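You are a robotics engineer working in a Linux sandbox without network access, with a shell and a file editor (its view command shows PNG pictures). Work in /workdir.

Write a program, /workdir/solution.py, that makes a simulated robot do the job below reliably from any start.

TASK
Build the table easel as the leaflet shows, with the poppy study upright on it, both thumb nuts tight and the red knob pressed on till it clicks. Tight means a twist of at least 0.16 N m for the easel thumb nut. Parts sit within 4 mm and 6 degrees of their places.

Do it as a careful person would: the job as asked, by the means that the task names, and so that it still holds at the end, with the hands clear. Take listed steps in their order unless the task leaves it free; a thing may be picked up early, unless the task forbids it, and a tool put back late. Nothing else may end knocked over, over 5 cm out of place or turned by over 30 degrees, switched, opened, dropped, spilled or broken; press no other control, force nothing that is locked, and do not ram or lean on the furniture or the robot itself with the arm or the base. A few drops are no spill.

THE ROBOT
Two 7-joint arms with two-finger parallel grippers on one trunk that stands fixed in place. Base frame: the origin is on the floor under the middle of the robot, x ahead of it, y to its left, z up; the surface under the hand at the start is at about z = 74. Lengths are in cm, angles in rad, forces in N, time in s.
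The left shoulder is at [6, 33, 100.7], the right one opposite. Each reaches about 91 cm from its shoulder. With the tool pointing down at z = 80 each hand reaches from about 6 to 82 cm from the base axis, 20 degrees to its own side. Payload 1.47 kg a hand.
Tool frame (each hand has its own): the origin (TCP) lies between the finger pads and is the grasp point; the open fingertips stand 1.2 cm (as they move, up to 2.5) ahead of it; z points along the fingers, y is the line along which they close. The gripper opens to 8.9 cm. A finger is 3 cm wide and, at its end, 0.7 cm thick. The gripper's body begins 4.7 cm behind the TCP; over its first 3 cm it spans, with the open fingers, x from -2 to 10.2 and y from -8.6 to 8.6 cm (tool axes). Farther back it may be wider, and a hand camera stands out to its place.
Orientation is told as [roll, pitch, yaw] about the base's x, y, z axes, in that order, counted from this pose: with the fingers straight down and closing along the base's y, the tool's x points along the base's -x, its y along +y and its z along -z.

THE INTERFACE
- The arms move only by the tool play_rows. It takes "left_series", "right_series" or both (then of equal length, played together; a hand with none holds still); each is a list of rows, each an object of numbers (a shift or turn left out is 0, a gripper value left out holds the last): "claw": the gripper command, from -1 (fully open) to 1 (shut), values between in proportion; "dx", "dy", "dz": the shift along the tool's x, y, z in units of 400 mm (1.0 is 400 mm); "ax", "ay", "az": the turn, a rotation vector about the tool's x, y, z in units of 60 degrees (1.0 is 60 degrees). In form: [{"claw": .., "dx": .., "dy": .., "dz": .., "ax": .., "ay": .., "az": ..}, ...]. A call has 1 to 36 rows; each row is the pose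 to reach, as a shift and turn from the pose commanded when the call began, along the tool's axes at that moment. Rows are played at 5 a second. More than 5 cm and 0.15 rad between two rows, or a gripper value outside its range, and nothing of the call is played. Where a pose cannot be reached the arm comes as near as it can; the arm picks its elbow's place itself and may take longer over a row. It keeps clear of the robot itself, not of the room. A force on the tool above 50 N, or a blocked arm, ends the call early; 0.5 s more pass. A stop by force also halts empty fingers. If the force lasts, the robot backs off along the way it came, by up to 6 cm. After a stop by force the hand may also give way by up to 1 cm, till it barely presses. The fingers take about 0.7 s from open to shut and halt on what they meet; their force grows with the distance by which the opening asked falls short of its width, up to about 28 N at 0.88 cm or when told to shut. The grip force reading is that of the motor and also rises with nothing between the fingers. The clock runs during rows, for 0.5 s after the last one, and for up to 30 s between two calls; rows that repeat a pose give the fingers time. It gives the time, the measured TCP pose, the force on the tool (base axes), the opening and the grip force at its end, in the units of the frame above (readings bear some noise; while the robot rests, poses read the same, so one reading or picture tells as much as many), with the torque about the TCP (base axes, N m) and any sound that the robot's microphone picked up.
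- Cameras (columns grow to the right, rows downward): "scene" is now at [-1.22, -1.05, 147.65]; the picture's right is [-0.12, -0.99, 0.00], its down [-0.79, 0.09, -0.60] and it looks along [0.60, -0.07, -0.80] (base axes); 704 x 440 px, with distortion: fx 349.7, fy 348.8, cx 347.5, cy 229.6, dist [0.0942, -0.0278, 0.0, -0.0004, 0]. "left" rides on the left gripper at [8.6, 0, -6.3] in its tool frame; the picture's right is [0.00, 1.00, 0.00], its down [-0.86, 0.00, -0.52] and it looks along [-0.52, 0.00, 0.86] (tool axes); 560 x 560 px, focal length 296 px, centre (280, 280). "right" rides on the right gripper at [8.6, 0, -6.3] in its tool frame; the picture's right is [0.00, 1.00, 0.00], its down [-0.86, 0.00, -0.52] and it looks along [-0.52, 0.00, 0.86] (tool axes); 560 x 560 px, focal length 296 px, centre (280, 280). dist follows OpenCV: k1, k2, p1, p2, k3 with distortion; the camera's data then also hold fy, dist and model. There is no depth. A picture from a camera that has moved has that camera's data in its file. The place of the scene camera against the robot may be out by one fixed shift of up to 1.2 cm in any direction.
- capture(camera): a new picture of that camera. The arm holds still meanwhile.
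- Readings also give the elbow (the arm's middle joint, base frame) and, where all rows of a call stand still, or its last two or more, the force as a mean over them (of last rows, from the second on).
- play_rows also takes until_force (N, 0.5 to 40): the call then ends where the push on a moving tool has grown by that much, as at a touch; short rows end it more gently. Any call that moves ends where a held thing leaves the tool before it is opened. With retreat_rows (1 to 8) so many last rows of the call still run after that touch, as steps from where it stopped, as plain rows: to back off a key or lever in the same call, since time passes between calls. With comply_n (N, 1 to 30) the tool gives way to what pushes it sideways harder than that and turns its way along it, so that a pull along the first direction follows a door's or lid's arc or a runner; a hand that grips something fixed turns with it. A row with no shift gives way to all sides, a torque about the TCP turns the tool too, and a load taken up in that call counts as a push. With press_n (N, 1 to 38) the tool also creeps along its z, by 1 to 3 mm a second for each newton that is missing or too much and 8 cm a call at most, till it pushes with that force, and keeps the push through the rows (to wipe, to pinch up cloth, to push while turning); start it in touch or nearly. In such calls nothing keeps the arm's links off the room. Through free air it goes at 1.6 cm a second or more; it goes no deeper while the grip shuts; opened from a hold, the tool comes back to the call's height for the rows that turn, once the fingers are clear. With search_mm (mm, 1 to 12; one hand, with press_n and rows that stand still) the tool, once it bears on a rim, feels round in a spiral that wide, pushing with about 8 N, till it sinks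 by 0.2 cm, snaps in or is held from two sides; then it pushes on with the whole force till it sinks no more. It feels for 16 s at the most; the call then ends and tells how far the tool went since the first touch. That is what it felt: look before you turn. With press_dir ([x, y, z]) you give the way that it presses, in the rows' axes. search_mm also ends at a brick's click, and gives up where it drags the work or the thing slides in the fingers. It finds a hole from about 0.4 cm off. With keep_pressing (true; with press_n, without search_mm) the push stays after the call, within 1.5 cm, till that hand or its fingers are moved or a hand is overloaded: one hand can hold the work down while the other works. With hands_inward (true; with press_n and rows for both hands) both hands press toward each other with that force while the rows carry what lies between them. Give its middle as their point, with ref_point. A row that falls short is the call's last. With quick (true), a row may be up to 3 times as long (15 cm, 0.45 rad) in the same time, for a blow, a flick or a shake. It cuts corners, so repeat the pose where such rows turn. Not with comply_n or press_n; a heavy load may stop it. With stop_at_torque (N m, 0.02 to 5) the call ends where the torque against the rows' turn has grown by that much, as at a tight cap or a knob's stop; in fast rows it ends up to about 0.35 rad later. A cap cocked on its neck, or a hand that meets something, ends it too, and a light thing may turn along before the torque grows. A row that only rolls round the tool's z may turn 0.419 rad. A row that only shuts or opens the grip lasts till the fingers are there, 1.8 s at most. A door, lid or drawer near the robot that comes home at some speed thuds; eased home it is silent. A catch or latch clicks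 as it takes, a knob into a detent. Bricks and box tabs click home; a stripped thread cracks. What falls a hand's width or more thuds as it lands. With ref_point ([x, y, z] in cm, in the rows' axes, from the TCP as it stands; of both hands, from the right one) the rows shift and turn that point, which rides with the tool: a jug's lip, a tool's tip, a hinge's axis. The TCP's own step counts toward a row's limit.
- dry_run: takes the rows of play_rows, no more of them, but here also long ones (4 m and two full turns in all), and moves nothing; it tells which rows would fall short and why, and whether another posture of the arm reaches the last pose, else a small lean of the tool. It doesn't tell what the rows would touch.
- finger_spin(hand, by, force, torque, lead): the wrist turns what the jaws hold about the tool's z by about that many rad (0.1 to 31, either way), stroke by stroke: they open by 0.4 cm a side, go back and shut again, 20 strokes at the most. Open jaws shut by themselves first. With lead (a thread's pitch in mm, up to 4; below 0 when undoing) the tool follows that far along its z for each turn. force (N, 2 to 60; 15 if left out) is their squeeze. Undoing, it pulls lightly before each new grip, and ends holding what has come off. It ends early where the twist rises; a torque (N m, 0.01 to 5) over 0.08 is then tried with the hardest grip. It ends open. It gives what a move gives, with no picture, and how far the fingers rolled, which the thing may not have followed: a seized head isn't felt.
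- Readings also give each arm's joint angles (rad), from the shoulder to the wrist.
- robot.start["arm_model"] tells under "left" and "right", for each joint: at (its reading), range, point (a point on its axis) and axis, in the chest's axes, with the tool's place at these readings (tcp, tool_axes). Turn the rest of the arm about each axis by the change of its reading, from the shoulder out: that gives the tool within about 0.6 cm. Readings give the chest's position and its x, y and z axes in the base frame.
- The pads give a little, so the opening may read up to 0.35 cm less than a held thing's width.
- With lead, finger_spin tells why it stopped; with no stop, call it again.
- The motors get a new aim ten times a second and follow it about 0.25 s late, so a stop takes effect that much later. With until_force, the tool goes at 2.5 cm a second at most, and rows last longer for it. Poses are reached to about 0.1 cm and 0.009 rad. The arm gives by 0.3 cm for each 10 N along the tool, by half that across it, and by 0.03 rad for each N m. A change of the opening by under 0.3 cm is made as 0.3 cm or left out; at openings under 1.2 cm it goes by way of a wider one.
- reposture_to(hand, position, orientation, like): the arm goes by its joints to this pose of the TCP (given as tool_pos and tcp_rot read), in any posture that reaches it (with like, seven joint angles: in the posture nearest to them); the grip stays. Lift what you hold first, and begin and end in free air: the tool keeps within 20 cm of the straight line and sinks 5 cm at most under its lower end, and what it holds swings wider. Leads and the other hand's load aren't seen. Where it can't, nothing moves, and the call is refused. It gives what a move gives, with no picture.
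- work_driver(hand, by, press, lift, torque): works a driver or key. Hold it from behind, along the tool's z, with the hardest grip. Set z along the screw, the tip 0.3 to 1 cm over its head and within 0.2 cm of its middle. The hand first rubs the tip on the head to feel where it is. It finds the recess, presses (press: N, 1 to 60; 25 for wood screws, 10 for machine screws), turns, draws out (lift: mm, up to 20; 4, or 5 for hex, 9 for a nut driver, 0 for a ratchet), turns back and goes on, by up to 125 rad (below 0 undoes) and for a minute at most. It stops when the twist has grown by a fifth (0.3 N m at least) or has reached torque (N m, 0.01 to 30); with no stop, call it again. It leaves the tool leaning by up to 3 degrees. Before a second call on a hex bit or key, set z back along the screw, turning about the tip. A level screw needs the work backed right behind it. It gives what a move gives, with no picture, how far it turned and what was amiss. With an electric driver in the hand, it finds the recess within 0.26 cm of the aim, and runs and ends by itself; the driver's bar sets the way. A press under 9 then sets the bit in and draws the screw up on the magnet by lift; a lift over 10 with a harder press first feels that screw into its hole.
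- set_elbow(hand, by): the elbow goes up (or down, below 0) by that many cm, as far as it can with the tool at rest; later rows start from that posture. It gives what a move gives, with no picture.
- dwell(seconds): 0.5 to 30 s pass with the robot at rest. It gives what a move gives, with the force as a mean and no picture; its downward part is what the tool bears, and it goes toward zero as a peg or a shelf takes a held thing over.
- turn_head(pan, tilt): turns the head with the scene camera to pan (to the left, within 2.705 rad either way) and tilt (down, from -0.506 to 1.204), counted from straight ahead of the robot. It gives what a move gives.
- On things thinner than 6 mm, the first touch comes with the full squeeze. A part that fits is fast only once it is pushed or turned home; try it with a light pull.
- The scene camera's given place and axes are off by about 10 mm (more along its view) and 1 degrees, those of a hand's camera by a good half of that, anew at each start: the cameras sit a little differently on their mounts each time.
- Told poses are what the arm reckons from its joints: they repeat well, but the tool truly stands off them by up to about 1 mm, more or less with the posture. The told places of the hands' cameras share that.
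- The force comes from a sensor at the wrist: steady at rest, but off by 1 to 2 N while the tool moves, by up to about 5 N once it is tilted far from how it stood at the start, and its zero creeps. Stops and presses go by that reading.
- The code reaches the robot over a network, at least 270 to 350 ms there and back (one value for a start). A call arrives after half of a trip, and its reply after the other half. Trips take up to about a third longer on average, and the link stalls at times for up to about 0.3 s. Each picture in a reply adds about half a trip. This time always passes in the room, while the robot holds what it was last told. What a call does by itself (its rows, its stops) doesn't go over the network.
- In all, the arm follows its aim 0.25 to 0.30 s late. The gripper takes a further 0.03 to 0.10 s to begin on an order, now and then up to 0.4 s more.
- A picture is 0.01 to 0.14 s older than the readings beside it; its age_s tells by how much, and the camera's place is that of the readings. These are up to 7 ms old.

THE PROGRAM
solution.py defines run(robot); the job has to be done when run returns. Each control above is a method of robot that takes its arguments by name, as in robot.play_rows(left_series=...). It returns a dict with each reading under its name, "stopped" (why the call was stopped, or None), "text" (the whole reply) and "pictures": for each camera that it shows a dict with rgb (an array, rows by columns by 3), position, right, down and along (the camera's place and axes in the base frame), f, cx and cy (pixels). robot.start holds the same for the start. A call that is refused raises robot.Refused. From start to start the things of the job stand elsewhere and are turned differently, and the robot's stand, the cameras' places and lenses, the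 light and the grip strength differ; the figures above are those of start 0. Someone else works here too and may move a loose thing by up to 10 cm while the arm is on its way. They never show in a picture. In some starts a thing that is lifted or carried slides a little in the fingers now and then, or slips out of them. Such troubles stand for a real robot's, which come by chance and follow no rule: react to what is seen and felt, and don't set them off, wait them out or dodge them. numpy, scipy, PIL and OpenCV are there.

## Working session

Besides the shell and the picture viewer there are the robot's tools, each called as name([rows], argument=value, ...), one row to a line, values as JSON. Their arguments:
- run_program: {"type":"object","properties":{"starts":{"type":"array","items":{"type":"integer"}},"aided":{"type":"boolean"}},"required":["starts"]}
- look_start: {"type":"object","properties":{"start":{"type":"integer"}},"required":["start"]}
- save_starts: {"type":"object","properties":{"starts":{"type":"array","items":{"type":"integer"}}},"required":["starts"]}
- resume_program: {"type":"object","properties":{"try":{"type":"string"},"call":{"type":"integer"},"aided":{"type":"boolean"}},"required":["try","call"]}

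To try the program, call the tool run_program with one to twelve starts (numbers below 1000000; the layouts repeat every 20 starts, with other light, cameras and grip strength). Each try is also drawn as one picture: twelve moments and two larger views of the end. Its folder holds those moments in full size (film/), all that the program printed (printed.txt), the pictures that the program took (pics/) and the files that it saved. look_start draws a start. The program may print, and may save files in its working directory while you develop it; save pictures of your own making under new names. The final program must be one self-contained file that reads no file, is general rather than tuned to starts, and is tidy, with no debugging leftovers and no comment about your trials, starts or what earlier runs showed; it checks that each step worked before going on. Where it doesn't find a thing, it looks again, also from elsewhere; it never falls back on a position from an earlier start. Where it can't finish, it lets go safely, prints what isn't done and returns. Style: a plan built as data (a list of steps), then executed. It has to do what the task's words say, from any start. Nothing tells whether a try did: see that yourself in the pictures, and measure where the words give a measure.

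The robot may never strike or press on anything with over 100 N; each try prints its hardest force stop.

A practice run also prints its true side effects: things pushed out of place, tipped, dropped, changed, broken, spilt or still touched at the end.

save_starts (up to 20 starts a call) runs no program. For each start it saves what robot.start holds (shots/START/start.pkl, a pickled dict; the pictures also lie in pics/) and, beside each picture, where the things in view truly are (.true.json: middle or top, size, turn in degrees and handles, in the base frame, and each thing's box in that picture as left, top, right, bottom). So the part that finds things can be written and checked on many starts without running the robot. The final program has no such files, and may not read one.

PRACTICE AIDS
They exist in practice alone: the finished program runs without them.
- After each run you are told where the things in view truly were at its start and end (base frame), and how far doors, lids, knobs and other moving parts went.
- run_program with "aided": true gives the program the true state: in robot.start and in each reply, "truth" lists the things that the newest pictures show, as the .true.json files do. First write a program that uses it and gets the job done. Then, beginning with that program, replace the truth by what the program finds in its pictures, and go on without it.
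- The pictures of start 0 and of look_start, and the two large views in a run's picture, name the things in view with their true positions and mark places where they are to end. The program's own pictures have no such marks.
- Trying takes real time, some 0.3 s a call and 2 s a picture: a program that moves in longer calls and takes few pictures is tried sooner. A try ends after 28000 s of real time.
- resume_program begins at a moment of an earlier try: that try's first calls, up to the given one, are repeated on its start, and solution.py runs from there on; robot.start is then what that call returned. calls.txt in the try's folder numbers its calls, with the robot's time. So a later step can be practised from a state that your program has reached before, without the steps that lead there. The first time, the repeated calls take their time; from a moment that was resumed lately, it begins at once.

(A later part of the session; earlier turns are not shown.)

```bash
cd /workdir && ./sl.sh 023_start103 023_start104 023_start105 023_start106 023_start107 | cut -c1-120
```

```text
== 023_start103
  68  139.6 missed
 106  204.2 INJECT shift brace [55.144  1.05  74.005] [57.876  3.159 74.005]
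 124  240.7 found again: brace [55.104  1.078 73.994] [ 0. -0.  1.] True
 136  263.0 INJECT drop brace swing [59.033  3.307 82.649]
 137  264.3 TROUBLE the brace slipped out of the fingers
 149  280.9 found again: brace [64.936 11.824 74.5  ] [ 1. -0.  0.] True
 260  465.9 INJECT drop pin lift [ 32.183 -19.076  82.187]
 261  467.2 TROUBLE the pin slipped out of the fingers
 293  533.9 found again: pin [ 29.295 -19.827  75.236] [-0.886  0.284 -0.367] False
 321  591.6 INJECT drop pin lift [ 33.197 -22.764  83.861]
 322  592.9 TROUBLE the pin slipped out of the fingers
 367  698.9 found again: pin [ 29.461 -23.524  75.191] [0.997 0.081 0.019] False
 379  742.8 review: pin is doubtful
 413  829.7 found again: pin [ 29.647 -23.475  75.133] [0.974 0.174 0.144] False
 457  945.8 found again: pin [ 29.64  -23.406  74.963] [ 0.789  0.186 -0.586] False
 501 1068.4 found again: pin [ 29.601 -23.386  75.016] [0.536 0.17  0.827] False
 546 1192.8 found again: pin [ 29.545 -23.462  75.194] [-0.474  0.106  0.874] False
 557 1227.3 missed
 572 1256.6 TROUBLE the pin could not be taken up
 608 1338.1 found again: pin [ 29.375 -22.826  75.141] [0.803 0.161 0.574] False
 618 1362.9 missed
 810 1714.8 INJECT drop mast lift [37.86   9.997 81.141]
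 811 1716.1 TROUBLE the mast slipped out of the fingers
 827 1742.1 found again: mast [37.559 12.974 74.513] [-0. -1. -0.] True
 860 1810.4 INJECT shift rail [28.467 -2.096 74.011] [26.441 -1.737 74.011]
 880 1849.6 found again: rail [28.475 -2.216 73.962] [0.001 0.    1.   ] True
 931 1929.4 INJECT drop washer swing [ 41.098 -27.462  88.652]
 932 1930.6 TROUBLE the washer slipped out of the fingers
 948 1956.3 found again: washer [32.353 38.936 74.   ] [0. 0. 1.] True
 996 2048.8 found again: washer [32.332 40.098 74.005] [0. 0. 1.] True
1032 2146.1 found again: washer [34.686 39.794 74.774] [0.046 0.13  0.99 ] False
1036 2161.4 missed
1082 2272.2 found again: washer [32.375 40.118 74.004] [ 0. -0.  1.] True
1118 2370.8 found again: washer [32.214 40.071 74.002] [ 0. -0.  1.] True
1130 2400.1 found again: washer [34.464 40.373 74.686] [0.239 0.194 0.951] False
1136 2413.4 missed
1158 2459.9 found again: washer [34.677 39.792 75.301] [-0.248 -0.152 -0.957] False
1163 2477.9 missed
1187 2532.6 found again: washer [34.727 39.762 74.93 ] [-0.034 -0.373 -0.927] False
1217 2609.6 found again: washer [33.672 40.211 74.474] [-0.07  -0.074  0.995] False
1217 2609.6 TROUBLE the washer could not be taken up
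1223 2624.7 missed
1271 2732.1 found again: washer [34.944 39.758 74.94 ] [-0.277  0.32   0.906] False
1283 2763.0 TROUBLE the left arm cannot make way
1331 2873.5 STRESS FAIL left washer the left arm cannot make way
1341 2888.6 INJECT drop nut swing [ 52.586 -49.17   88.879]
1342 2889.8 TROUBLE the nut slipped out of the fingers
1354 2906.6 found again: nut [ 60.78  -57.549  73.589] [ 0.011 -0.106  0.994] False
1387 2966.8 TROUBLE in put_in the nut does not meet its stud
1389 2970.9 TROUBLE the nut does not meet its stud
1399 2984.0 TROUBLE in put_in the nut does not meet its stud
1401 2988.3 TROUBLE the nut does not meet its stud
1427 3041.9 TROUBLE in put_in the nut does not meet its stud
1429 3046.0 TROUBLE the nut does not meet its stud
1455 3098.2 TROUBLE in put_in the nut does not meet its stud
1457 3102.6 TROUBLE the nut does not meet its stud
1483 3152.4 TROUBLE in put_in the nut does not meet its stud
1485 3156.6 TROUBLE the nut does not meet its stud
1485 3156.6 STRESS FAIL right thumb nut the nut does not meet its stud
1516 3208.3 TROUBLE in put_in the nut does not meet its stud
1518 3212.4 TROUBLE the nut does not meet its stud
1530 3229.5 TROUBLE in put_in the nut does not meet its stud
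1532 3233.6 TROUBLE the nut does not meet its stud
1559 3288.3 TROUBLE in put_in the nut does not meet its stud
1561 3293.2 TROUBLE the nut does not meet its stud
1565 3301.0 STRESS FAIL left thumb nut dev time limit
1565 3301.0 GAVE UP Traceback (most recent call last):
1566 3303.3 CRASH Traceback (most recent call last):
== 023_start104
  18   41.8 clearing ledge
  33   88.4 clearing rail
  39   99.4 missed
  57  134.3 INJECT drop rail lift [49.869 -8.311 81.299]
  58  135.6 TROUBLE the rail slipped out of the fingers
  73  159.2 found again: rail [49.945 -8.096 74.   ] [-0. -0.  1.] True
  73  159.2 clearing rail
 111  224.6 found again: base [60.784 -9.039 74.042] [-0.    -0.001  1.   ] True
 111  224.6 clearing nut
 118  238.3 INJECT drop nut lift [ 46.057 -15.312  81.682]
 119  239.6 TROUBLE the nut slipped out of the fingers
 131  256.6 found again: nut [ 46.028 -15.287  74.005] [ 0. -0.  1.] True
 131  256.6 clearing nut
 195  386.3 INJECT drop upright lift [49.08  26.222 82.645]
 196  387.6 TROUBLE the upright slipped out of the fingers
 208  405.3 found again: upright [49.126 26.228 74.799] [ 0.    -1.     0.001] True
 245  487.1 INJECT drop brace lift [60.088  6.528 81.765]
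 246  488.4 TROUBLE the brace slipped out of the fingers
 261  513.3 found again: brace [62.213  6.58  74.   ] [ 0. -0.  1.] True
 355  674.9 INJECT drop pin swing [ 57.502 -21.499  84.39 ]
 356  676.2 TROUBLE the pin slipped out of the fingers
 368  694.6 found again: pin [ 53.869 -17.379  74.403] [-0.  0.  1.] True
 673 1505.3 INJECT drop study swing [ 69.029 -21.908  84.458]
 674 1506.6 TROUBLE the study slipped out of the fingers
 711 1596.3 TROUBLE the study cannot be found
 851 1983.1 STRESS FAIL poppy study the study cannot be found
 900 2079.3 TROUBLE the clamp is not in its place
 914 2102.4 INJECT drop clamp swing [ 59.402  -6.123 101.824]
 915 2103.7 TROUBLE the clamp slipped out of the fingers
 927 2120.9 found again: clamp [ 60.322 -16.604  75.85 ] [-0.  1.  0.] True
 927 2120.9 review: stand is doubtful
1023 2289.4 INJECT drop knob lift [57.494 11.925 77.18 ]
1024 2290.7 TROUBLE the knob slipped out of the fingers
1040 2316.6 found again: knob [57.387 11.994 74.204] [-0.003  0.003  1.   ] False
1040 2316.6 review: stand is doubtful
== 023_start105
  22   64.8 missed
  51  114.3 found again: base [55.791 -6.006 73.931] [ 0.    -0.001  1.   ] True
  91  175.7 INJECT shift upright [24.413 27.96  74.809] [21.348 28.152 74.809]
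 104  201.4 found again: upright [24.398 27.973 74.791] [ 0.001 -1.    -0.   ] True
 305  515.6 INJECT drop mast lift [26.693 19.542 81.102]
 306  516.9 TROUBLE the mast slipped out of the fingers
 322  544.8 found again: mast [26.787 19.497 74.5  ] [ 0. -1. -0.] True
 368  621.8 INJECT drop rail lift [25.807  2.403 78.495]
 369  623.1 TROUBLE the rail slipped out of the fingers
 390  660.0 found again: rail [25.815  2.614 73.987] [-0.002  0.     1.   ] True
 435  735.5 INJECT drop washer lift [ 30.452 -22.691  81.634]
 436  736.7 TROUBLE the washer slipped out of the fingers
 454  767.3 found again: washer [ 30.474 -22.632  75.534] [-0.002  0.003  1.   ] True
 512  854.7 INJECT drop nut lift [ 22.51  -14.568  77.312]
 513  855.9 TROUBLE the nut slipped out of the fingers
 530  884.6 found again: nut [ 22.483 -14.619  74.096] [0.01  0.042 0.999] False
 559 1089.3 INJECT shift nut [ 30.962 -50.025  74.012] [ 27.698 -55.933  74.012]
 572 1113.6 found again: nut [ 30.993 -50.013  73.965] [-0. -0.  1.] True
 654 1295.7 INJECT shift knob [ 48.015 -46.99   73.996] [ 55.274 -52.84   73.996]
 665 1315.1 found again: knob [ 47.892 -47.048  73.98 ] [-0. -0.  1.] True
 676 1332.0 INJECT drop knob swing [ 52.709 -41.069  85.945]
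 677 1333.2 TROUBLE the knob slipped out of the fingers
 689 1351.0 found again: knob [ 52.676 -41.052  73.985] [0. 0. 1.] True
== 023_start106
  19   42.9 clearing ledge
  59  130.9 found again: base [56.067 -8.665 74.049] [-0.001 -0.     1.   ] True
  71  153.4 INJECT shift upright [37.436 24.402 74.786] [34.921 25.864 74.786]
  83  177.6 found again: upright [37.571 24.396 74.779] [-0.    -1.     0.001] True
  90  191.5 INJECT drop upright lift [37.655 29.404 82.616]
  91  192.8 TROUBLE the upright slipped out of the fingers
 105  216.5 found again: upright [40.463 42.655 74.784] [-1.    -0.001  0.002] True
 114  233.0 INJECT drop upright swing [56.593 21.302 85.508]
 115  235.0 TROUBLE the upright slipped out of the fingers
 127  251.9 found again: upright [56.805 23.77  74.779] [-1.  0. -0.] True
 386  699.0 INJECT shift mast [33.436 17.705 74.502] [37.795 26.538 74.502]
 399  726.8 found again: mast [33.521 17.647 74.503] [ 0.001 -1.    -0.001] True
 559  995.1 INJECT shift nut [ 52.932 -24.739  74.016] [ 52.544 -18.866  74.016]
 576 1024.0 found again: nut [ 52.889 -24.864  73.996] [ 0. -0.  1.] True
 612 1236.7 INJECT drop nut lift [ 52.867 -24.692  79.248]
 613 1237.9 TROUBLE the nut slipped out of the fingers
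 626 1257.8 found again: nut [ 52.904 -24.707  73.998] [ 0. -0.  1.] True
 661 1452.1 INJECT drop study lift [ 59.497 -27.973  81.725]
 662 1453.4 TROUBLE the study slipped out of the fingers
 674 1470.7 found again: study [ 71.125 -52.774  74.249] [-0. -1. -0.] True
 674 1470.7 TROUBLE no hand can get at the study
 718 1574.6 STRESS FAIL poppy study no hand can get at the study
 720 1579.8 INJECT shift clamp [61.409 26.581 73.996] [56.92  29.406 73.996]
 730 1596.6 found again: clamp [61.456 26.499 73.984] [-0. -0.  1.] True
 759 1640.6 TROUBLE the clamp is not in its place
 958 2003.4 INJECT drop clamp swing [ 54.325  -5.046 101.79 ]
 959 2004.7 TROUBLE the clamp slipped out of the fingers
 959 2004.7 STRESS FAIL top clamp the clamp slipped out of the fingers
 971 2027.6 INJECT shift knob [ 32.158 -23.139  74.011] [ 34.62  -13.754  74.011]
 993 2068.0 found again: knob [ 32.127 -23.143  74.028] [-0. -0.  1.] True
 993 2068.0 review: clamp is doubtful
1021 2118.5 INJECT shift pot [ 62.878 -45.447  74.012] [ 63.449 -42.576  74.012]
1032 2140.1 found again: pot [ 62.605 -45.381  74.008] [ 0. -0.  1.] True
1032 2140.1 review: clamp is doubtful
1060 2188.2 INJECT shift beaker [ 49.696 -48.008  74.035] [ 48.88  -38.597  74.035]
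1070 2207.1 found again: beaker [ 49.759 -48.016  73.987] [ 0.    -0.001  1.   ] True
1079 2222.4 INJECT drop beaker swing [ 57.363 -32.286  89.002]
1080 2223.7 TROUBLE the beaker slipped out of the fingers
1092 2240.2 found again: beaker [ 66.284 -46.31   75.726] [ 0. -1. -0.] True
1092 2240.2 review: clamp is doubtful
== 023_start107
  18   40.3 clearing ledge
  27   75.5 INJECT drop ledge swing [50.582  3.418 82.412]
  28   77.5 TROUBLE the ledge slipped out of the fingers
  40   95.4 found again: ledge [42.087  2.333 76.388] [-0.047 -0.222 -0.974] False
  40   95.4 review: pin is doubtful
  40   95.4 clearing ledge
  48  121.5 hand over ledge
  72  162.4 clearing brace
 113  229.4 found again: base [55.615 -9.914 74.077] [-0.003  0.002  1.   ] True
 113  229.4 review: pin is doubtful
 142  282.3 missed
 296  552.0 INJECT drop pin swing [ 53.019 -19.33   92.876]
 297  553.2 TROUBLE the pin slipped out of the fingers
 309  569.8 found again: pin [ 52.066 -15.787  76.285] [ 0.043 -0.796 -0.604] False
 344  634.9 INJECT drop pin swing [ 43.516 -22.893  81.973]
 345  636.1 TROUBLE the pin slipped out of the fingers
 373  696.6 found again: pin [51.164 39.519 74.401] [-0. -0.  1.] True
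 407  790.5 TROUBLE the pin cannot be found
 587 1271.9 STRESS FAIL left pin the pin cannot be found
 594 1292.0 missed
 633 1360.5 TROUBLE the ledge is not in its place
 651 1393.5 TROUBLE in put_in the upright is not where it was
 653 1398.9 TROUBLE the upright is not where it was
 660 1405.0 TROUBLE in put_in the upright is not where it was
 662 1410.2 TROUBLE the upright is not where it was
 680 1449.4 review: tray is doubtful
 680 1449.4 review: washer is doubtful
 686 1462.7 TROUBLE in put_in the upright is not where it was
 688 1468.0 TROUBLE the upright is not where it was
 706 1505.0 review: tray is doubtful
 706 1505.0 review: pin is doubtful
 730 1556.4 TROUBLE in put_in the upright is not where it was
 732 1561.7 TROUBLE the upright is not where it was
 751 1598.7 review: tray is doubtful
 778 1647.1 TROUBLE in put_in the upright is not where it was
 780 1652.4 TROUBLE the upright is not where it was
 780 1652.4 STRESS FAIL ledge the upright is not where it was
 780 1652.4 GAVE UP Traceback (most recent call last):
```

```bash
cd /workdir && ./sl.sh 023_start108 023_start109 023_start110 023_start111 | cut -c1-120
```

```text
== 023_start108
  41  102.1 found again: base [54.655 -9.54  73.945] [ 0.001 -0.     1.   ] True
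  41  102.1 review: clamp is doubtful
 183  337.3 INJECT drop pin lift [ 42.131 -21.122  82.904]
 184  338.6 TROUBLE the pin slipped out of the fingers
 216  408.5 found again: pin [ 38.957 -21.548  75.081] [-0.97   0.172 -0.171] False
 216  408.5 review: study is doubtful
 312  588.5 INJECT drop ledge swing [40.695  4.532 90.874]
 313  589.8 TROUBLE the ledge slipped out of the fingers
 327  615.2 found again: ledge [40.681  5.179 74.001] [ 0. -0.  1.] True
 354  689.4 found again: ledge [40.659  5.207 74.009] [ 0. -0.  1.] True
 381  768.5 found again: ledge [40.686  5.223 74.011] [-0. -0.  1.] True
 408  847.9 found again: ledge [40.658  5.298 74.547] [0.05  0.012 0.999] False
 487 1025.6 INJECT drop rail lift [ 33.987 -29.408  80.084]
 488 1026.8 TROUBLE the rail slipped out of the fingers
 507 1059.3 found again: rail [ 33.359 -29.075  73.999] [ 0. -0.  1.] True
 507 1059.3 review: study is doubtful
 557 1153.4 INJECT drop washer swing [ 47.795 -22.793  87.191]
 558 1154.7 TROUBLE the washer slipped out of the fingers
 594 1241.4 found again: washer [39.82  39.543 75.075] [0.043 0.4   0.915] False
 606 1273.7 found again: washer [ 47.703 -22.715  74.   ] [-0. -0.  1.] True
 662 1367.5 INJECT drop washer lift [ 43.069 -28.464  82.182]
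 663 1368.8 TROUBLE the washer slipped out of the fingers
 679 1395.3 found again: washer [ 43.104 -28.402  75.468] [ 0.004 -0.007  1.   ] True
 821 1923.8 INJECT shift knob [71.275 -9.917 74.006] [ 70.709 -15.96   74.006]
 835 1950.3 found again: knob [71.178 -9.903 74.012] [-0.014  0.001  1.   ] False
== 023_start109
  20   44.7 clearing ledge
  38   96.3 clearing rail
 148  281.8 INJECT drop brace lift [58.04  24.001 78.541]
 149  283.1 TROUBLE the brace slipped out of the fingers
 161  300.1 found again: brace [58.007 23.859 73.998] [ 0. -0.  1.] True
 276  485.1 INJECT drop pin lift [ 48.708 -20.199  83.001]
 277  486.4 TROUBLE the pin slipped out of the fingers
 290  505.8 found again: pin [ 45.265 -20.286  74.927] [0.022 0.173 0.985] False
 366  635.3 TROUBLE in put_in the pin does not go in
 368  639.5 TROUBLE the pin does not go in
 410  709.2 INJECT shift ledge [45.974 23.943 73.995] [44.758 29.334 73.995]
 422  733.5 found again: ledge [45.93  24.005 73.974] [-0.002  0.001  1.   ] True
 431  752.1 TROUBLE the ledge is no longer in the fingers
 432  752.7 TROUBLE the ledge slipped out of the fingers
 450  784.4 found again: ledge [46.277 24.216 73.961] [0.002 0.001 1.   ] True
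 562 1004.0 TROUBLE in put_in the mast does not go in
 564 1010.1 TROUBLE the mast does not go in
 671 1185.9 INJECT drop washer lift [ 48.692 -28.038  82.377]
 672 1187.2 TROUBLE the washer slipped out of the fingers
 687 1212.3 found again: washer [ 48.665 -28.102  75.468] [-0.006 -0.008  1.   ] True
 694 1224.9 INJECT drop washer lift [ 48.777 -24.324  81.576]
 695 1226.1 TROUBLE the washer slipped out of the fingers
 707 1242.8 found again: washer [ 48.756 -24.391  75.459] [-0.003 -0.005  1.   ] True
 775 1355.3 INJECT drop nut lift [ 45.971 -36.948  78.465]
 776 1356.6 TROUBLE the nut slipped out of the fingers
 790 1380.9 found again: nut [ 46.085 -37.001  73.997] [ 0. -0.  1.] True
 823 1579.9 INJECT drop nut lift [ 42.559 -47.784  78.115]
 824 1581.2 TROUBLE the nut slipped out of the fingers
 838 1605.5 found again: nut [ 42.54  -47.783  73.972] [-0.  0.  1.] True
 872 1803.8 INJECT drop study swing [ 59.183 -14.924  84.829]
 873 1805.8 TROUBLE the study slipped out of the fingers
 885 1822.4 found again: study [ 72.217 -16.433  74.237] [ 0.001 -1.     0.001] True
 885 1822.4 review: knob is doubtful
 885 1822.4 TROUBLE no hand can get at the study
 930 1930.4 STRESS FAIL poppy study no hand can get at the study
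 976 2003.5 TROUBLE the clamp is not in its place
 986 2019.8 INJECT drop clamp lift [54.41  -2.584 96.74 ]
 987 2021.0 TROUBLE the clamp slipped out of the fingers
1024 2106.6 found again: clamp [ 89.25  -22.152  75.57 ] [0.039 0.63  0.776] False
1058 2213.2 TROUBLE the clamp cannot be found
1190 2601.8 STRESS FAIL top clamp the clamp cannot be found
1192 2617.5 INJECT shift knob [ 81.437 -13.121  74.12 ] [ 72.595 -10.871  74.12 ]
1203 2636.7 found again: knob [ 81.419 -13.163  73.997] [-0.  0.  1.] True
1210 2650.8 INJECT drop knob lift [ 81.313 -12.985  81.354]
1211 2652.1 TROUBLE the knob slipped out of the fingers
1223 2668.6 found again: knob [69.688 -2.767 74.908] [-0.457 -0.874  0.165] False
1274 2757.2 TROUBLE in put_in the mast is not where it was
1276 2762.2 TROUBLE the mast is not where it was
1317 2832.7 TROUBLE in put_in the knob does not click
1319 2836.7 TROUBLE the knob does not click
1369 2908.7 INJECT drop beaker swing [ 59.229 -20.28   80.455]
1370 2910.0 TROUBLE the beaker slipped out of the fingers
1384 2933.0 found again: beaker [ 61.906 -18.229  75.729] [-0. -1. -0.] True
== 023_start110
  41   97.3 found again: base [59.746 -9.709 74.029] [-0.  0.  1.] True
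  72  149.6 INJECT drop upright lift [40.058 22.237 79.211]
  73  150.9 TROUBLE the upright slipped out of the fingers
  87  174.8 found again: upright [40.073 20.547 74.8  ] [-1.     0.     0.001] True
 178  339.9 INJECT drop brace lift [68.907 10.404 81.282]
 179  341.2 TROUBLE the brace slipped out of the fingers
 191  358.2 found again: brace [68.904 10.358 74.001] [ 0. -0.  1.] True
 277  493.9 INJECT drop pin swing [ 45.815 -36.807  92.231]
 278  495.2 TROUBLE the pin slipped out of the fingers
 295  524.9 found again: pin [ 49.523 -41.073  74.401] [0. 0. 1.] True
 451  799.3 INJECT drop washer lift [ 42.682 -22.802  81.468]
 452  800.5 TROUBLE the washer slipped out of the fingers
 468  826.1 found again: washer [ 42.694 -22.754  75.533] [-0.004 -0.003  1.   ] True
 558 1110.9 INJECT drop nut swing [ 60.815 -41.215  90.344]
 559 1112.1 TROUBLE the nut slipped out of the fingers
 571 1129.4 found again: nut [ 60.903 -41.131  74.   ] [0. 0. 1.] True
 628 1363.4 INJECT drop clamp lift [70.442 16.179 79.556]
 629 1364.7 TROUBLE the clamp slipped out of the fingers
 641 1381.7 found again: clamp [70.654 16.079 74.008] [0. 0. 1.] True
 681 1450.2 INJECT drop knob swing [ 53.803 -27.12   93.089]
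 682 1452.3 TROUBLE the knob slipped out of the fingers
 694 1470.3 found again: knob [ 49.923 -28.407  74.903] [-0.    -0.994  0.11 ] True
 710 1500.6 TROUBLE there is no clear way for the left arm
 742 1565.0 found again: knob [ 51.966 -26.939  74.74 ] [ 0.637 -0.743  0.207] False
== 023_start111
  40  102.1 found again: base [57.555 -7.485 74.017] [-0.001 -0.001  1.   ] True
 176  347.0 hand over pin
 277  515.0 INJECT shift mast [33.629 20.311 74.554] [39.17  25.634 74.554]
 289  538.6 found again: mast [33.612 20.324 74.471] [-0.    -1.     0.001] True
 361  673.1 INJECT drop rail swing [36.172  7.576 86.494]
 362  674.3 TROUBLE the rail slipped out of the fingers
 381  704.8 found again: rail [36.113  7.14  74.01 ] [-0.  0.  1.] True
 426  780.6 INJECT drop washer swing [ 40.112 -33.814  87.069]
 427  782.0 TROUBLE the washer slipped out of the fingers
 441  803.5 found again: washer [ 39.914 -34.068  74.261] [-0.222 -0.131 -0.966] False
 449  821.7 missed
 500  926.1 TROUBLE the washer could not be taken up
 512  950.6 missed
 544 1017.3 TROUBLE the washer could not be taken up
 566 1063.4 missed
 616 1163.8 TROUBLE the washer could not be taken up
 640 1221.2 missed
 686 1311.4 TROUBLE there is no clear way for the left arm
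 689 1313.0 STRESS FAIL right washer there is no clear way for the left arm
 689 1313.0 TROUBLE there is no clear way for the left arm
 724 1385.0 INJECT drop washer lift [ 34.557 -32.042  79.385]
 725 1386.3 TROUBLE the washer slipped out of the fingers
 743 1416.9 found again: washer [ 34.591 -32.049  75.547] [ 0.005 -0.012  1.   ] True
 750 1431.9 missed
 804 1525.7 INJECT drop nut lift [ 46.141 -36.148  79.15 ]
 805 1526.9 TROUBLE the nut slipped out of the fingers
 820 1551.4 found again: nut [ 46.198 -36.15   74.01 ] [-0.  0.  1.] True
 913 2059.9 INJECT drop clamp lift [63.457 13.412 80.328]
 914 2061.3 TROUBLE the clamp slipped out of the fingers
 927 2079.0 found again: clamp [63.818 12.865 74.006] [-0. -0.  1.] True
 966 2147.4 INJECT drop knob swing [ 49.846 -14.71  100.796]
 967 2148.6 TROUBLE the knob slipped out of the fingers
 992 2202.6 found again: knob [ 49.199 -14.314  76.594] [-0.833 -0.191 -0.52 ] False
 992 2202.6 TROUBLE no hand can get at the knob
1036 2307.3 STRESS FAIL red knob no hand can get at the knob
1108 2458.1 TROUBLE in put_in the pot does not go in
1110 2461.8 TROUBLE the pot does not go in
1173 2588.6 TROUBLE in put_in the pot does not go in
1175 2592.3 TROUBLE the pot does not go in
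1193 2628.6 review: beaker is doubtful
1258 2766.2 TROUBLE in put_in the pot does not go in
1260 2770.0 TROUBLE the pot does not go in
1278 2806.5 review: beaker is doubtful
1339 2940.6 TROUBLE in put_in the pot does not go in
1341 2944.4 TROUBLE the pot does not go in
1359 2979.6 review: beaker is doubtful
1421 3114.8 TROUBLE in put_in the pot does not go in
1423 3118.6 TROUBLE the pot does not go in
1501 3284.3 TROUBLE in put_in the pot does not go in
1503 3288.2 TROUBLE the pot does not go in
1503 3288.2 STRESS FAIL water pot the pot does not go in
1509 3300.8 GAVE UP Traceback (most recent call last):
1511 3305.8 CRASH Traceback (most recent call last):
```

```bash
cd /workdir && for f in runs/01[6-9]_*/dbg.txt runs/02*/dbg.txt; do awk -v f=$f '/INJECT drop/{inj=NR} /TROUBLE.*(slipped out|no longer in)/{ if (NR-inj>4 || !inj) print f, $0; inj=NR}' $f; done | sed 's#runs/##; s#/dbg.txt##' | cut -c1-110; grep -n "" runs/023_start100/dbg.txt | awk '$2>=400 && $2<=411' | cut -c1-200; grep -n "" runs/023_start109/dbg.txt | awk '$2>=423 && $2<=432' | cut -c1-200
```

```text
016_start31  258  398.4 TROUBLE the ledge slipped out of the fingers
016_start32   26   63.1 TROUBLE the ledge slipped out of the fingers
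019_start44   24   59.8 TROUBLE the ledge slipped out of the fingers
019_start44  162  291.1 TROUBLE the brace slipped out of the fingers
019_start44  590 1250.9 TROUBLE the knob slipped out of the fingers
019_start48   47   98.9 TROUBLE the upright slipped out of the fingers
019_start49   25   62.2 TROUBLE the ledge slipped out of the fingers
019_start49  381  627.0 TROUBLE the ledge slipped out of the fingers
020_start53  265  460.4 TROUBLE the ledge slipped out of the fingers
020_start53  304  526.0 TROUBLE the mast slipped out of the fingers
020_start56  287  505.7 TROUBLE the ledge slipped out of the fingers
020_start60  455  927.6 TROUBLE the nut slipped out of the fingers
020_start61  207  384.5 TROUBLE the pin slipped out of the fingers
020_start62  387  648.1 TROUBLE the nut slipped out of the fingers
020_start63  306  535.5 TROUBLE the pin slipped out of the fingers
020_start63  433  739.0 TROUBLE the pin slipped out of the fingers
022_start64  238  409.4 TROUBLE the pin slipped out of the fingers
022_start65  262  447.9 TROUBLE the ledge slipped out of the fingers
022_start66  489 1102.2 TROUBLE the study slipped out of the fingers
022_start74  452  780.8 TROUBLE the nut slipped out of the fingers
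023_start100  409  753.5 TROUBLE the ledge is no longer in the fingers
023_start100  939 2124.1 TROUBLE the study slipped out of the fingers
023_start100 1109 2428.3 TROUBLE the knob slipped out of the fingers
023_start100 1207 2636.3 TROUBLE the knob slipped out of the fingers
023_start102  348  618.3 TROUBLE the mast slipped out of the fingers
023_start102  632 1361.1 TROUBLE the study slipped out of the fingers
023_start109  431  752.1 TROUBLE the ledge is no longer in the fingers
980: 401  738.3 measured [[base [200 297] 0.980]] 1.000 #208
981: 401  738.3 measured [[pin [34 25] 0.830] [base [202 296] 0.980]] 1.000 #209
982: 401  738.3 seated left pin [-0.011 -0.049 -0.013 -0.001  0.     0.005] share 0.831 0.500 True
983: 401  738.3 STATE left pin
984: 401  738.3 ==== STEP ledge
985: 401  738.3 grasp ledge right 0 0.110 [ 47.883 -51.234  76.663]
986: 402  741.2    right reposture_to None force [-0.2 -0.3 -0.2] opening 8.880
987: 403  743.7    right reposture_to None force [ 0.6  0.1 -0.2] opening 8.880
988: 404  743.7 measured [[ledge [467] 0.960]] 1.000 #210
989: 404  743.7 off by [0.118 0.002]
990: 405  746.7    right play_rows None force [ 0.5 -0.2  0. ] opening 6.470
991: 406  749.6    right play_rows None force [ 0.6 -0.1  0.1] opening 6.470
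992: 407  749.6 still there 559 0.935 #211
993: 408  752.0    right play_rows None force [ 0.2 -0.3  0.4] opening 5.120
994: 409  753.5    right play_rows None force [ 0.4  0.  -0.2] opening 4.400
995: 409  753.5 TROUBLE the ledge is no longer in the fingers
996: 410  754.2    right play_rows stopped in row 1 (right hand): the held thing left the tool; the commanded pose is now the measured one force [0.7 0.1 0.1] opening 0.000
997: 410  754.2 TROUBLE the ledge slipped out of the fingers
998: 411  755.7    right play_rows None force [0.7 0.  0.1] opening 0.000
802: 423  739.2    left reposture_to None force [-0.1  0.   0.4] opening 8.870
803: 424  740.9    right reposture_to None force [-0.1  1.2  0.6] opening 8.840
804: 425  742.8    right reposture_to None force [-0.1  0.6 -0.4] opening 8.840
805: 426  742.8 measured [[ledge [459] 0.920]] 1.000 #136
806: 426  742.8 off by [0.051 0.003]
807: 427  745.0    right play_rows None force [0.  0.7 0. ] opening 6.440
808: 428  747.9    right play_rows None force [-0.1  0.6 -0.2] opening 6.440
809: 429  747.9 still there 520 0.871 #137
810: 430  750.4    right play_rows None force [-0.3  0.2 -0.3] opening 5.080
811: 431  752.1    right play_rows None force [ 0.1  0.6 -0.5] opening 4.550
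812: 431  752.1 TROUBLE the ledge is no longer in the fingers
813: 432  752.7    right play_rows stopped in row 1 (right hand): the held thing left the tool; the commanded pose is now the measured one force [ 0.   0.7 -0.1] opening 0.000
814: 432  752.7 TROUBLE the ledge slipped out of the fingers
```

```bash
cd /workdir && cat sh.py | head -30; python3 - <<'EOF'
from dev import *
ims=[];labels=[]
for run,a,b in (('023_start104',675,686),('023_start106',663,674),('023_start109',874,885),('023_start102',633,645)):
    o=log('runs/'+run)
    caps=[e for e in o if e[1]=='capture' and a<=e[0]<=b][-3:]
    for e in caps:
        ims.append(cv2.imread(e[3]['file'])[::1,::1]); labels.append(f'{run[-3:]} {e[0]}')
    for t in caps[-1][3].get('truth',[]):
        if 'study' in t['name'] or 'stand' in t['name'] or 'rack' in t['name']: print(run,t)
ims=[cv2.resize(i,(440,440),interpolation=cv2.INTER_AREA) for i in ims]
tile(ims,'v/s.png',1340,labels)
EOF
```

```text
"""sh.py rundir n [n...] : overlays of measurement numbers (show.pkl) -> v/s.png ; options -s scale -f (full frame)"""
from dev import *
a=sys.argv[1:]; scale=3; full='-f' in a; a=[x for x in a if x!='-f']; raw='-r' in a; a=[x for x in a if x!='-r']; box=None
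if '-s' in a: i=a.index('-s'); scale=float(a[i+1]); del a[i:i+2]
if '-b' in a: i=a.index('-b'); box=int(a[i+1]); del a[i:i+2]
ims=[];labs=[]
for x in a:
    if not x.lstrip('c').isdigit():
        d=x if x.startswith('runs') else 'runs/'+x; L={e[0]:e for e in log(d)}; S={}
        if os.path.exists(d+'/show.pkl'):
            f=open(d+'/show.pkl','rb')
            while 1:
                try: n,o=pickle.load(f); S[n]=o
                except Exception: break
        continue
    for call,ss in (S[int(x)] if x.isdigit() else [(int(x[1:]),[])]):
        im=cv2.imread(L[call][3]['file']); im=cv2.resize(im,None,fx=scale,fy=scale,interpolation=cv2.INTER_CUBIC); im=(255*(im/255.)**.8).astype(np.uint8).copy()
        for px,miss,trust in ss if not raw else []:
            for p,m,t in zip(px,miss,trust): cv2.circle(im,tuple(np.round(((p+.5)*scale-.5)*16).astype(int)),14,(0,255,0) if abs(m)<1.2 and t>.3 else (0,0,255),-1,cv2.LINE_AA,4)
        if not ss and x.isdigit() and not full: continue
        if ss and not full:
            p=ss[0][0]; lo=p.min(0)-35; hi=p.max(0)+35
            if box: c=(lo+hi)/2; lo=c-box/2; hi=c+box/2
            lo=(np.maximum(lo,0)*scale).astype(int); hi=(hi*scale).astype(int); im=im[lo[1]:hi[1],lo[0]:hi[0]]
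        ims.append(im); labs.append(f'{d[5:]} #{x} c{call}')
tile(ims,'v/s.png',1700,labs)
023_start104 {'name': 'poppy study board', 'centre': [76.9, -27.0, 76.9], 'size': [12.4, 0.5, 13.8], 'yaw': 38.0, 'tilt': 79, 'foot_top_z': [74.0, 79.9]}
023_start106 {'name': 'poppy study board', 'centre': [63.8, -53.9, 74.2], 'size': [12.4, 0.5, 13.8], 'yaw': 102.0, 'tilt': 90, 'foot_top_z': [74.0, 74.5]}
023_start109 {'name': 'poppy study board', 'centre': [77.6, -20.1, 74.2], 'size': [12.4, 0.5, 13.8], 'yaw': -127.0, 'tilt': 90, 'foot_top_z': [74.0, 74.5]}
023_start102 {'name': 'poppy study board', 'centre': [60.1, -34.0, 82.8], 'size': [12.4, 0.5, 13.8], 'yaw': -89.0, 'tilt': 15, 'foot_top_z': [74.6, 91.1]}
```

View /workdir/v/s.png

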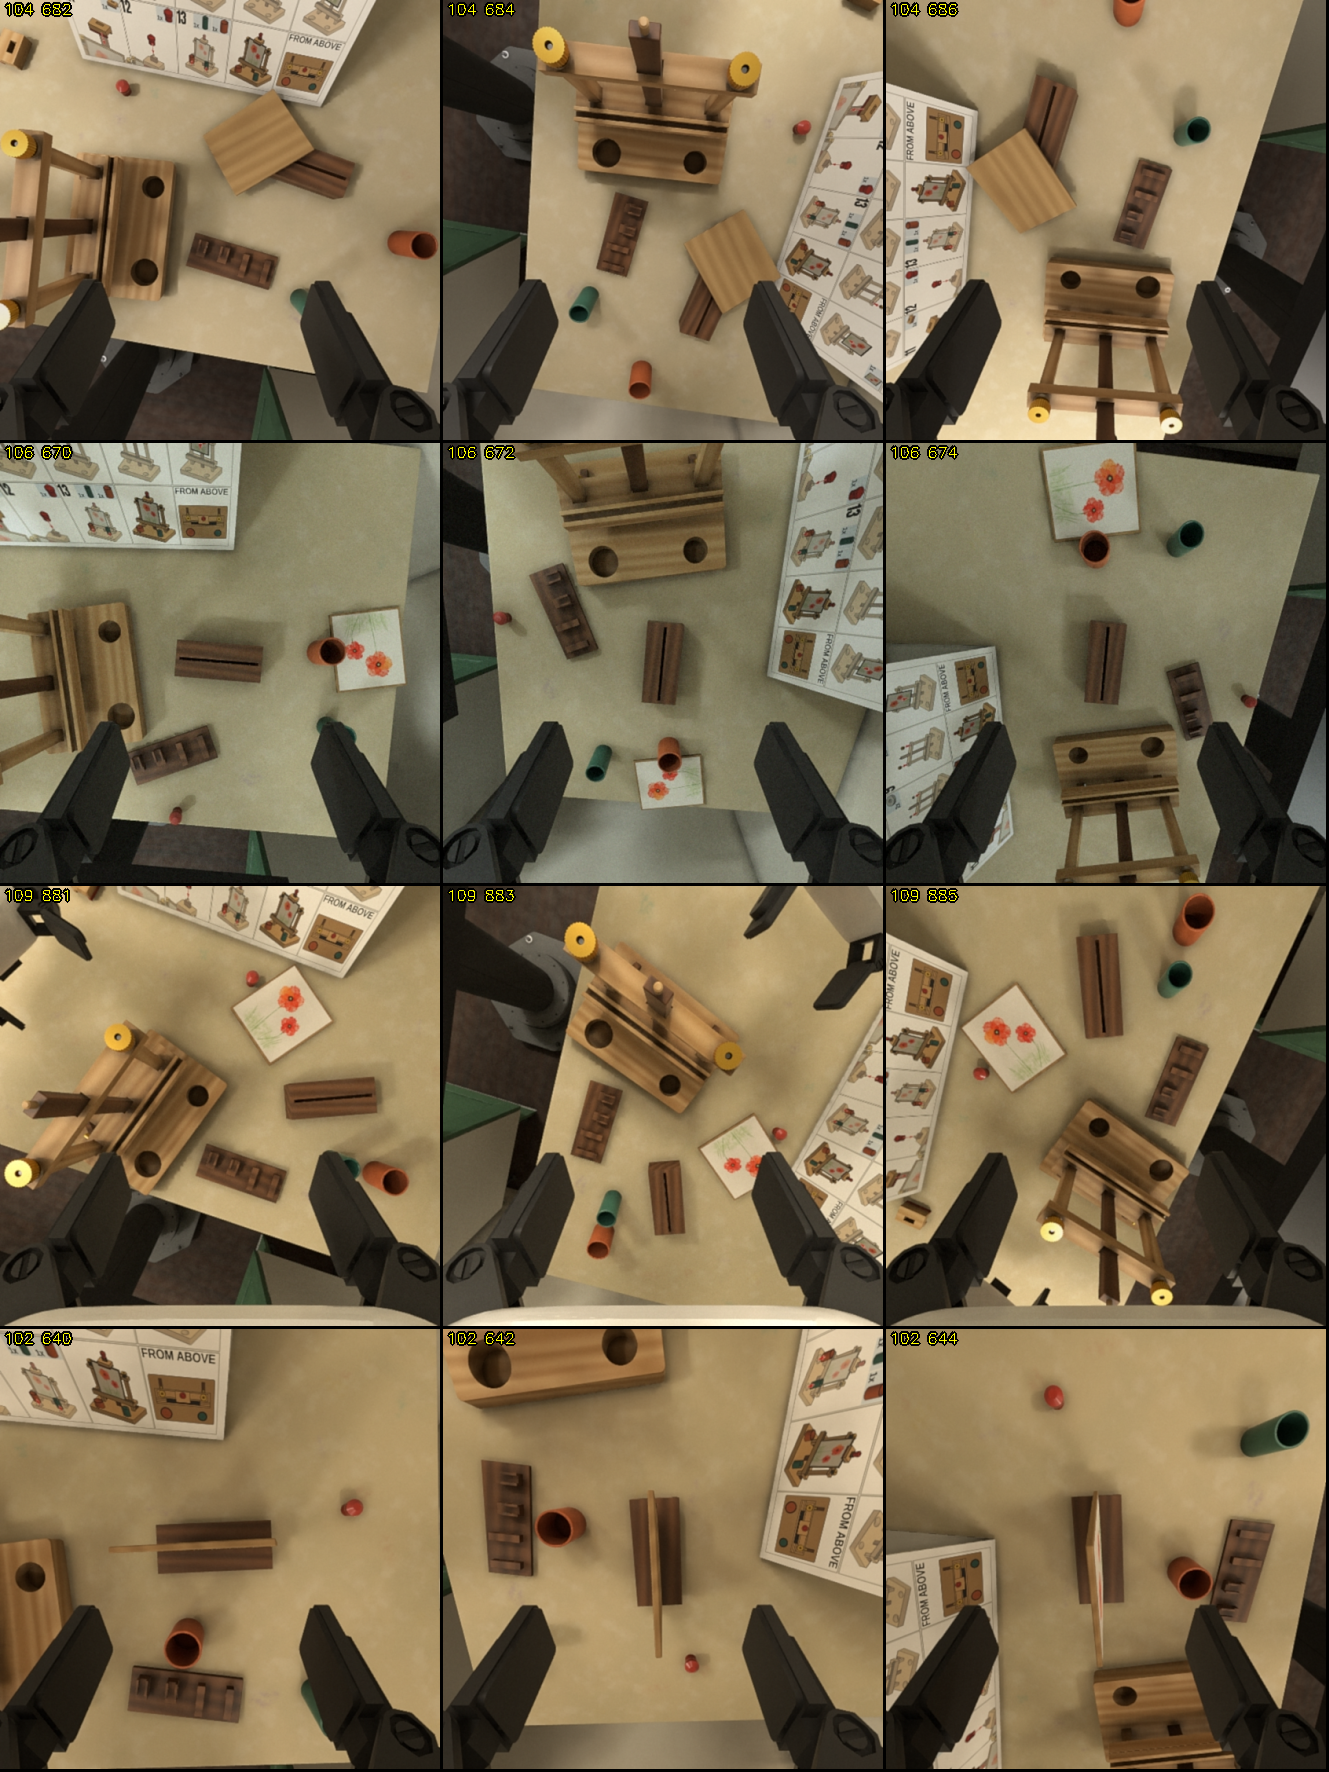

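```bash
cd /workdir && awk '$1>=566 && $1<=645' runs/023_start100/dbg.txt | grep -v "play_rows\|reposture\|^ *[0-9]* *[0-9.]*       " | cut -c1-200 | head -60; grep -n "rehearsed" runs/023_start100/dbg.txt | cut -c1-220
```

```text
 569 1026.4 measured [[base [194 123] 0.860]] 1.000 #271
 569 1026.4 measured [[rail [163 195] 0.910] [base [194 122] 0.980]] 1.000 #272
 569 1026.4 seated cross rail [ 0.06  -0.039 -0.077 -0.008  0.001 -0.004] share 0.909 0.500 True
 569 1026.4 STATE cross rail
 569 1026.4 ==== STEP right washer
 569 1026.4 grasp washer right 0 0.940 [ 41.966 -24.131  77.834]
 571 1031.2 measured [[washer [44] 0.860]] 1.000 #273
 571 1031.2 off by [0.139 0.000]
 574 1036.3 still there 60 1.000 #274
 576 1039.8 INJECT drop washer lift [ 41.844 -24.252  81.977]
 577 1041.1 TROUBLE the washer slipped out of the fingers
 581 1044.7 measured [[base [194 0] 0.990]] 1.000 #275
 591 1065.5 found again: washer [ 41.881 -24.336  75.539] [-0.001  0.001  1.   ] True
 591 1065.5 measured [[base [186 0 106 101 81] 0.850]] 1.000 #276
 591 1065.5 measured [[stand [47 0 98 65 97] 0.840]] 1.000 #277
 591 1065.5 measured [[study [19 0 70 9 53] 0.950]] 1.000 #278
 591 1065.5 measured [[tray [74 297 135 147 146] 0.840]] 1.000 #279
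 591 1065.5 measured [[washer [0 42 27 26 26] 0.970]] 1.000 #280
 591 1065.5 measured [[clamp [40 0 0 0 0] 0.930]] 1.000 #281
 591 1065.5 measured [[pot [0 0 6 53 0] 0.800]] 1.000 #282
 591 1065.5 measured [[beaker [64 34 72 71 36] 0.820]] 1.000 #283
 591 1065.5 measured [[knob [30 0 0 0 21] 0.690]] 1.000 #284
 591 1065.5 measured [[knob [30 0 0 0 21] 0.690]] 3.000 #285
 591 1065.5 measured [[knob [29 0 0 0 22] 0.690]] 9.000 #286
 591 1065.5 measured [[nut [0 53 28 25 29] 0.970]] 1.000 #287
 591 1065.5 TROUBLE no hand reaches the place
 593 1065.5 measured [[base [193 86] 0.840]] 1.000 #288
 593 1065.5 rehearsed [51.5 -1.   0. ] 5.700 [0.7 0.7 0.7 0.7 0.6 0.3 0.  1.2 0.8]
 593 1065.5 rehearsed [56.5  -4.   -0.15] 5.900 [0.8 0.7 0.8 0.7 0.5 0.3 0.  1.2 0.8]
 593 1065.5 rehearsed [56.5  -1.    0.15] 5.600 [0.7 0.7 0.7 0.7 0.5 0.3 0.  1.2 0.8]
 593 1065.5 rehearsed [49.   -1.   -0.15] 5.700 [0.7 0.7 0.7 0.7 0.5 0.3 0.  1.3 0.8]
 593 1065.5 base track 0.176 [[57.693 -2.293 -0.026] [56.5   -1.     0.15 ]]
 595 1077.2 grasp base right 6 0.060 [48.035 -6.459 78.046]
 599 1083.8 measured [[base [192] 1.000]] 1.000 #289
 599 1083.8 off by [0.146 0.002]
 602 1088.8 still there 194 0.937 #290
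 603 1090.9 drag 16 of 16
 609 1102.0 measured [[base [182] 0.550]] 1.000 #291
 609 1102.0 measured [[base [191] 0.950]] 3.000 #292
 642 1184.3 TROUBLE the base cannot be found
 644 1184.3 measured [[base [96 126] 0.470]] 1.000 #293
 644 1184.3 measured [[base [106 130] 0.880]] 3.000 #294
101:  18   41.8 rehearsed [59.   -4.   -0.15] 11.700 [0.5 0.6 0.7 0.8 0.9 0.9 0.2 0.6 0.1 1.  0.7 1.1 0.7 0.5 0.3 0.1 1.2 0.7]
102:  18   41.8 rehearsed [51.5 -1.   0. ] 11.200 [0.6 0.5 0.8 0.9 0.9 0.9 0.1 0.6 0.1 0.7 0.7 0.7 0.7 0.6 0.3 0.1 1.2 0.7]
103:  18   41.8 rehearsed [54.   -1.    0.15] 10.800 [0.5 0.4 0.8 0.9 0.9 0.9 0.1 0.5 0.1 0.7 0.7 0.7 0.7 0.5 0.3 0.1 1.2 0.7]
104:  18   41.8 rehearsed [ 59.   -13.     0.15] 10.800 [0.4 0.4 0.7 0.8 0.9 0.9 0.2 0.4 0.1 0.8 0.7 0.8 0.7 0.4 0.3 0.1 1.2 0.7]
1316: 593 1065.5 rehearsed [51.5 -1.   0. ] 5.700 [0.7 0.7 0.7 0.7 0.6 0.3 0.  1.2 0.8]
1317: 593 1065.5 rehearsed [56.5  -4.   -0.15] 5.900 [0.8 0.7 0.8 0.7 0.5 0.3 0.  1.2 0.8]
1318: 593 1065.5 rehearsed [56.5  -1.    0.15] 5.600 [0.7 0.7 0.7 0.7 0.5 0.3 0.  1.2 0.8]
1319: 593 1065.5 rehearsed [49.   -1.   -0.15] 5.700 [0.7 0.7 0.7 0.7 0.5 0.3 0.  1.3 0.8]
```

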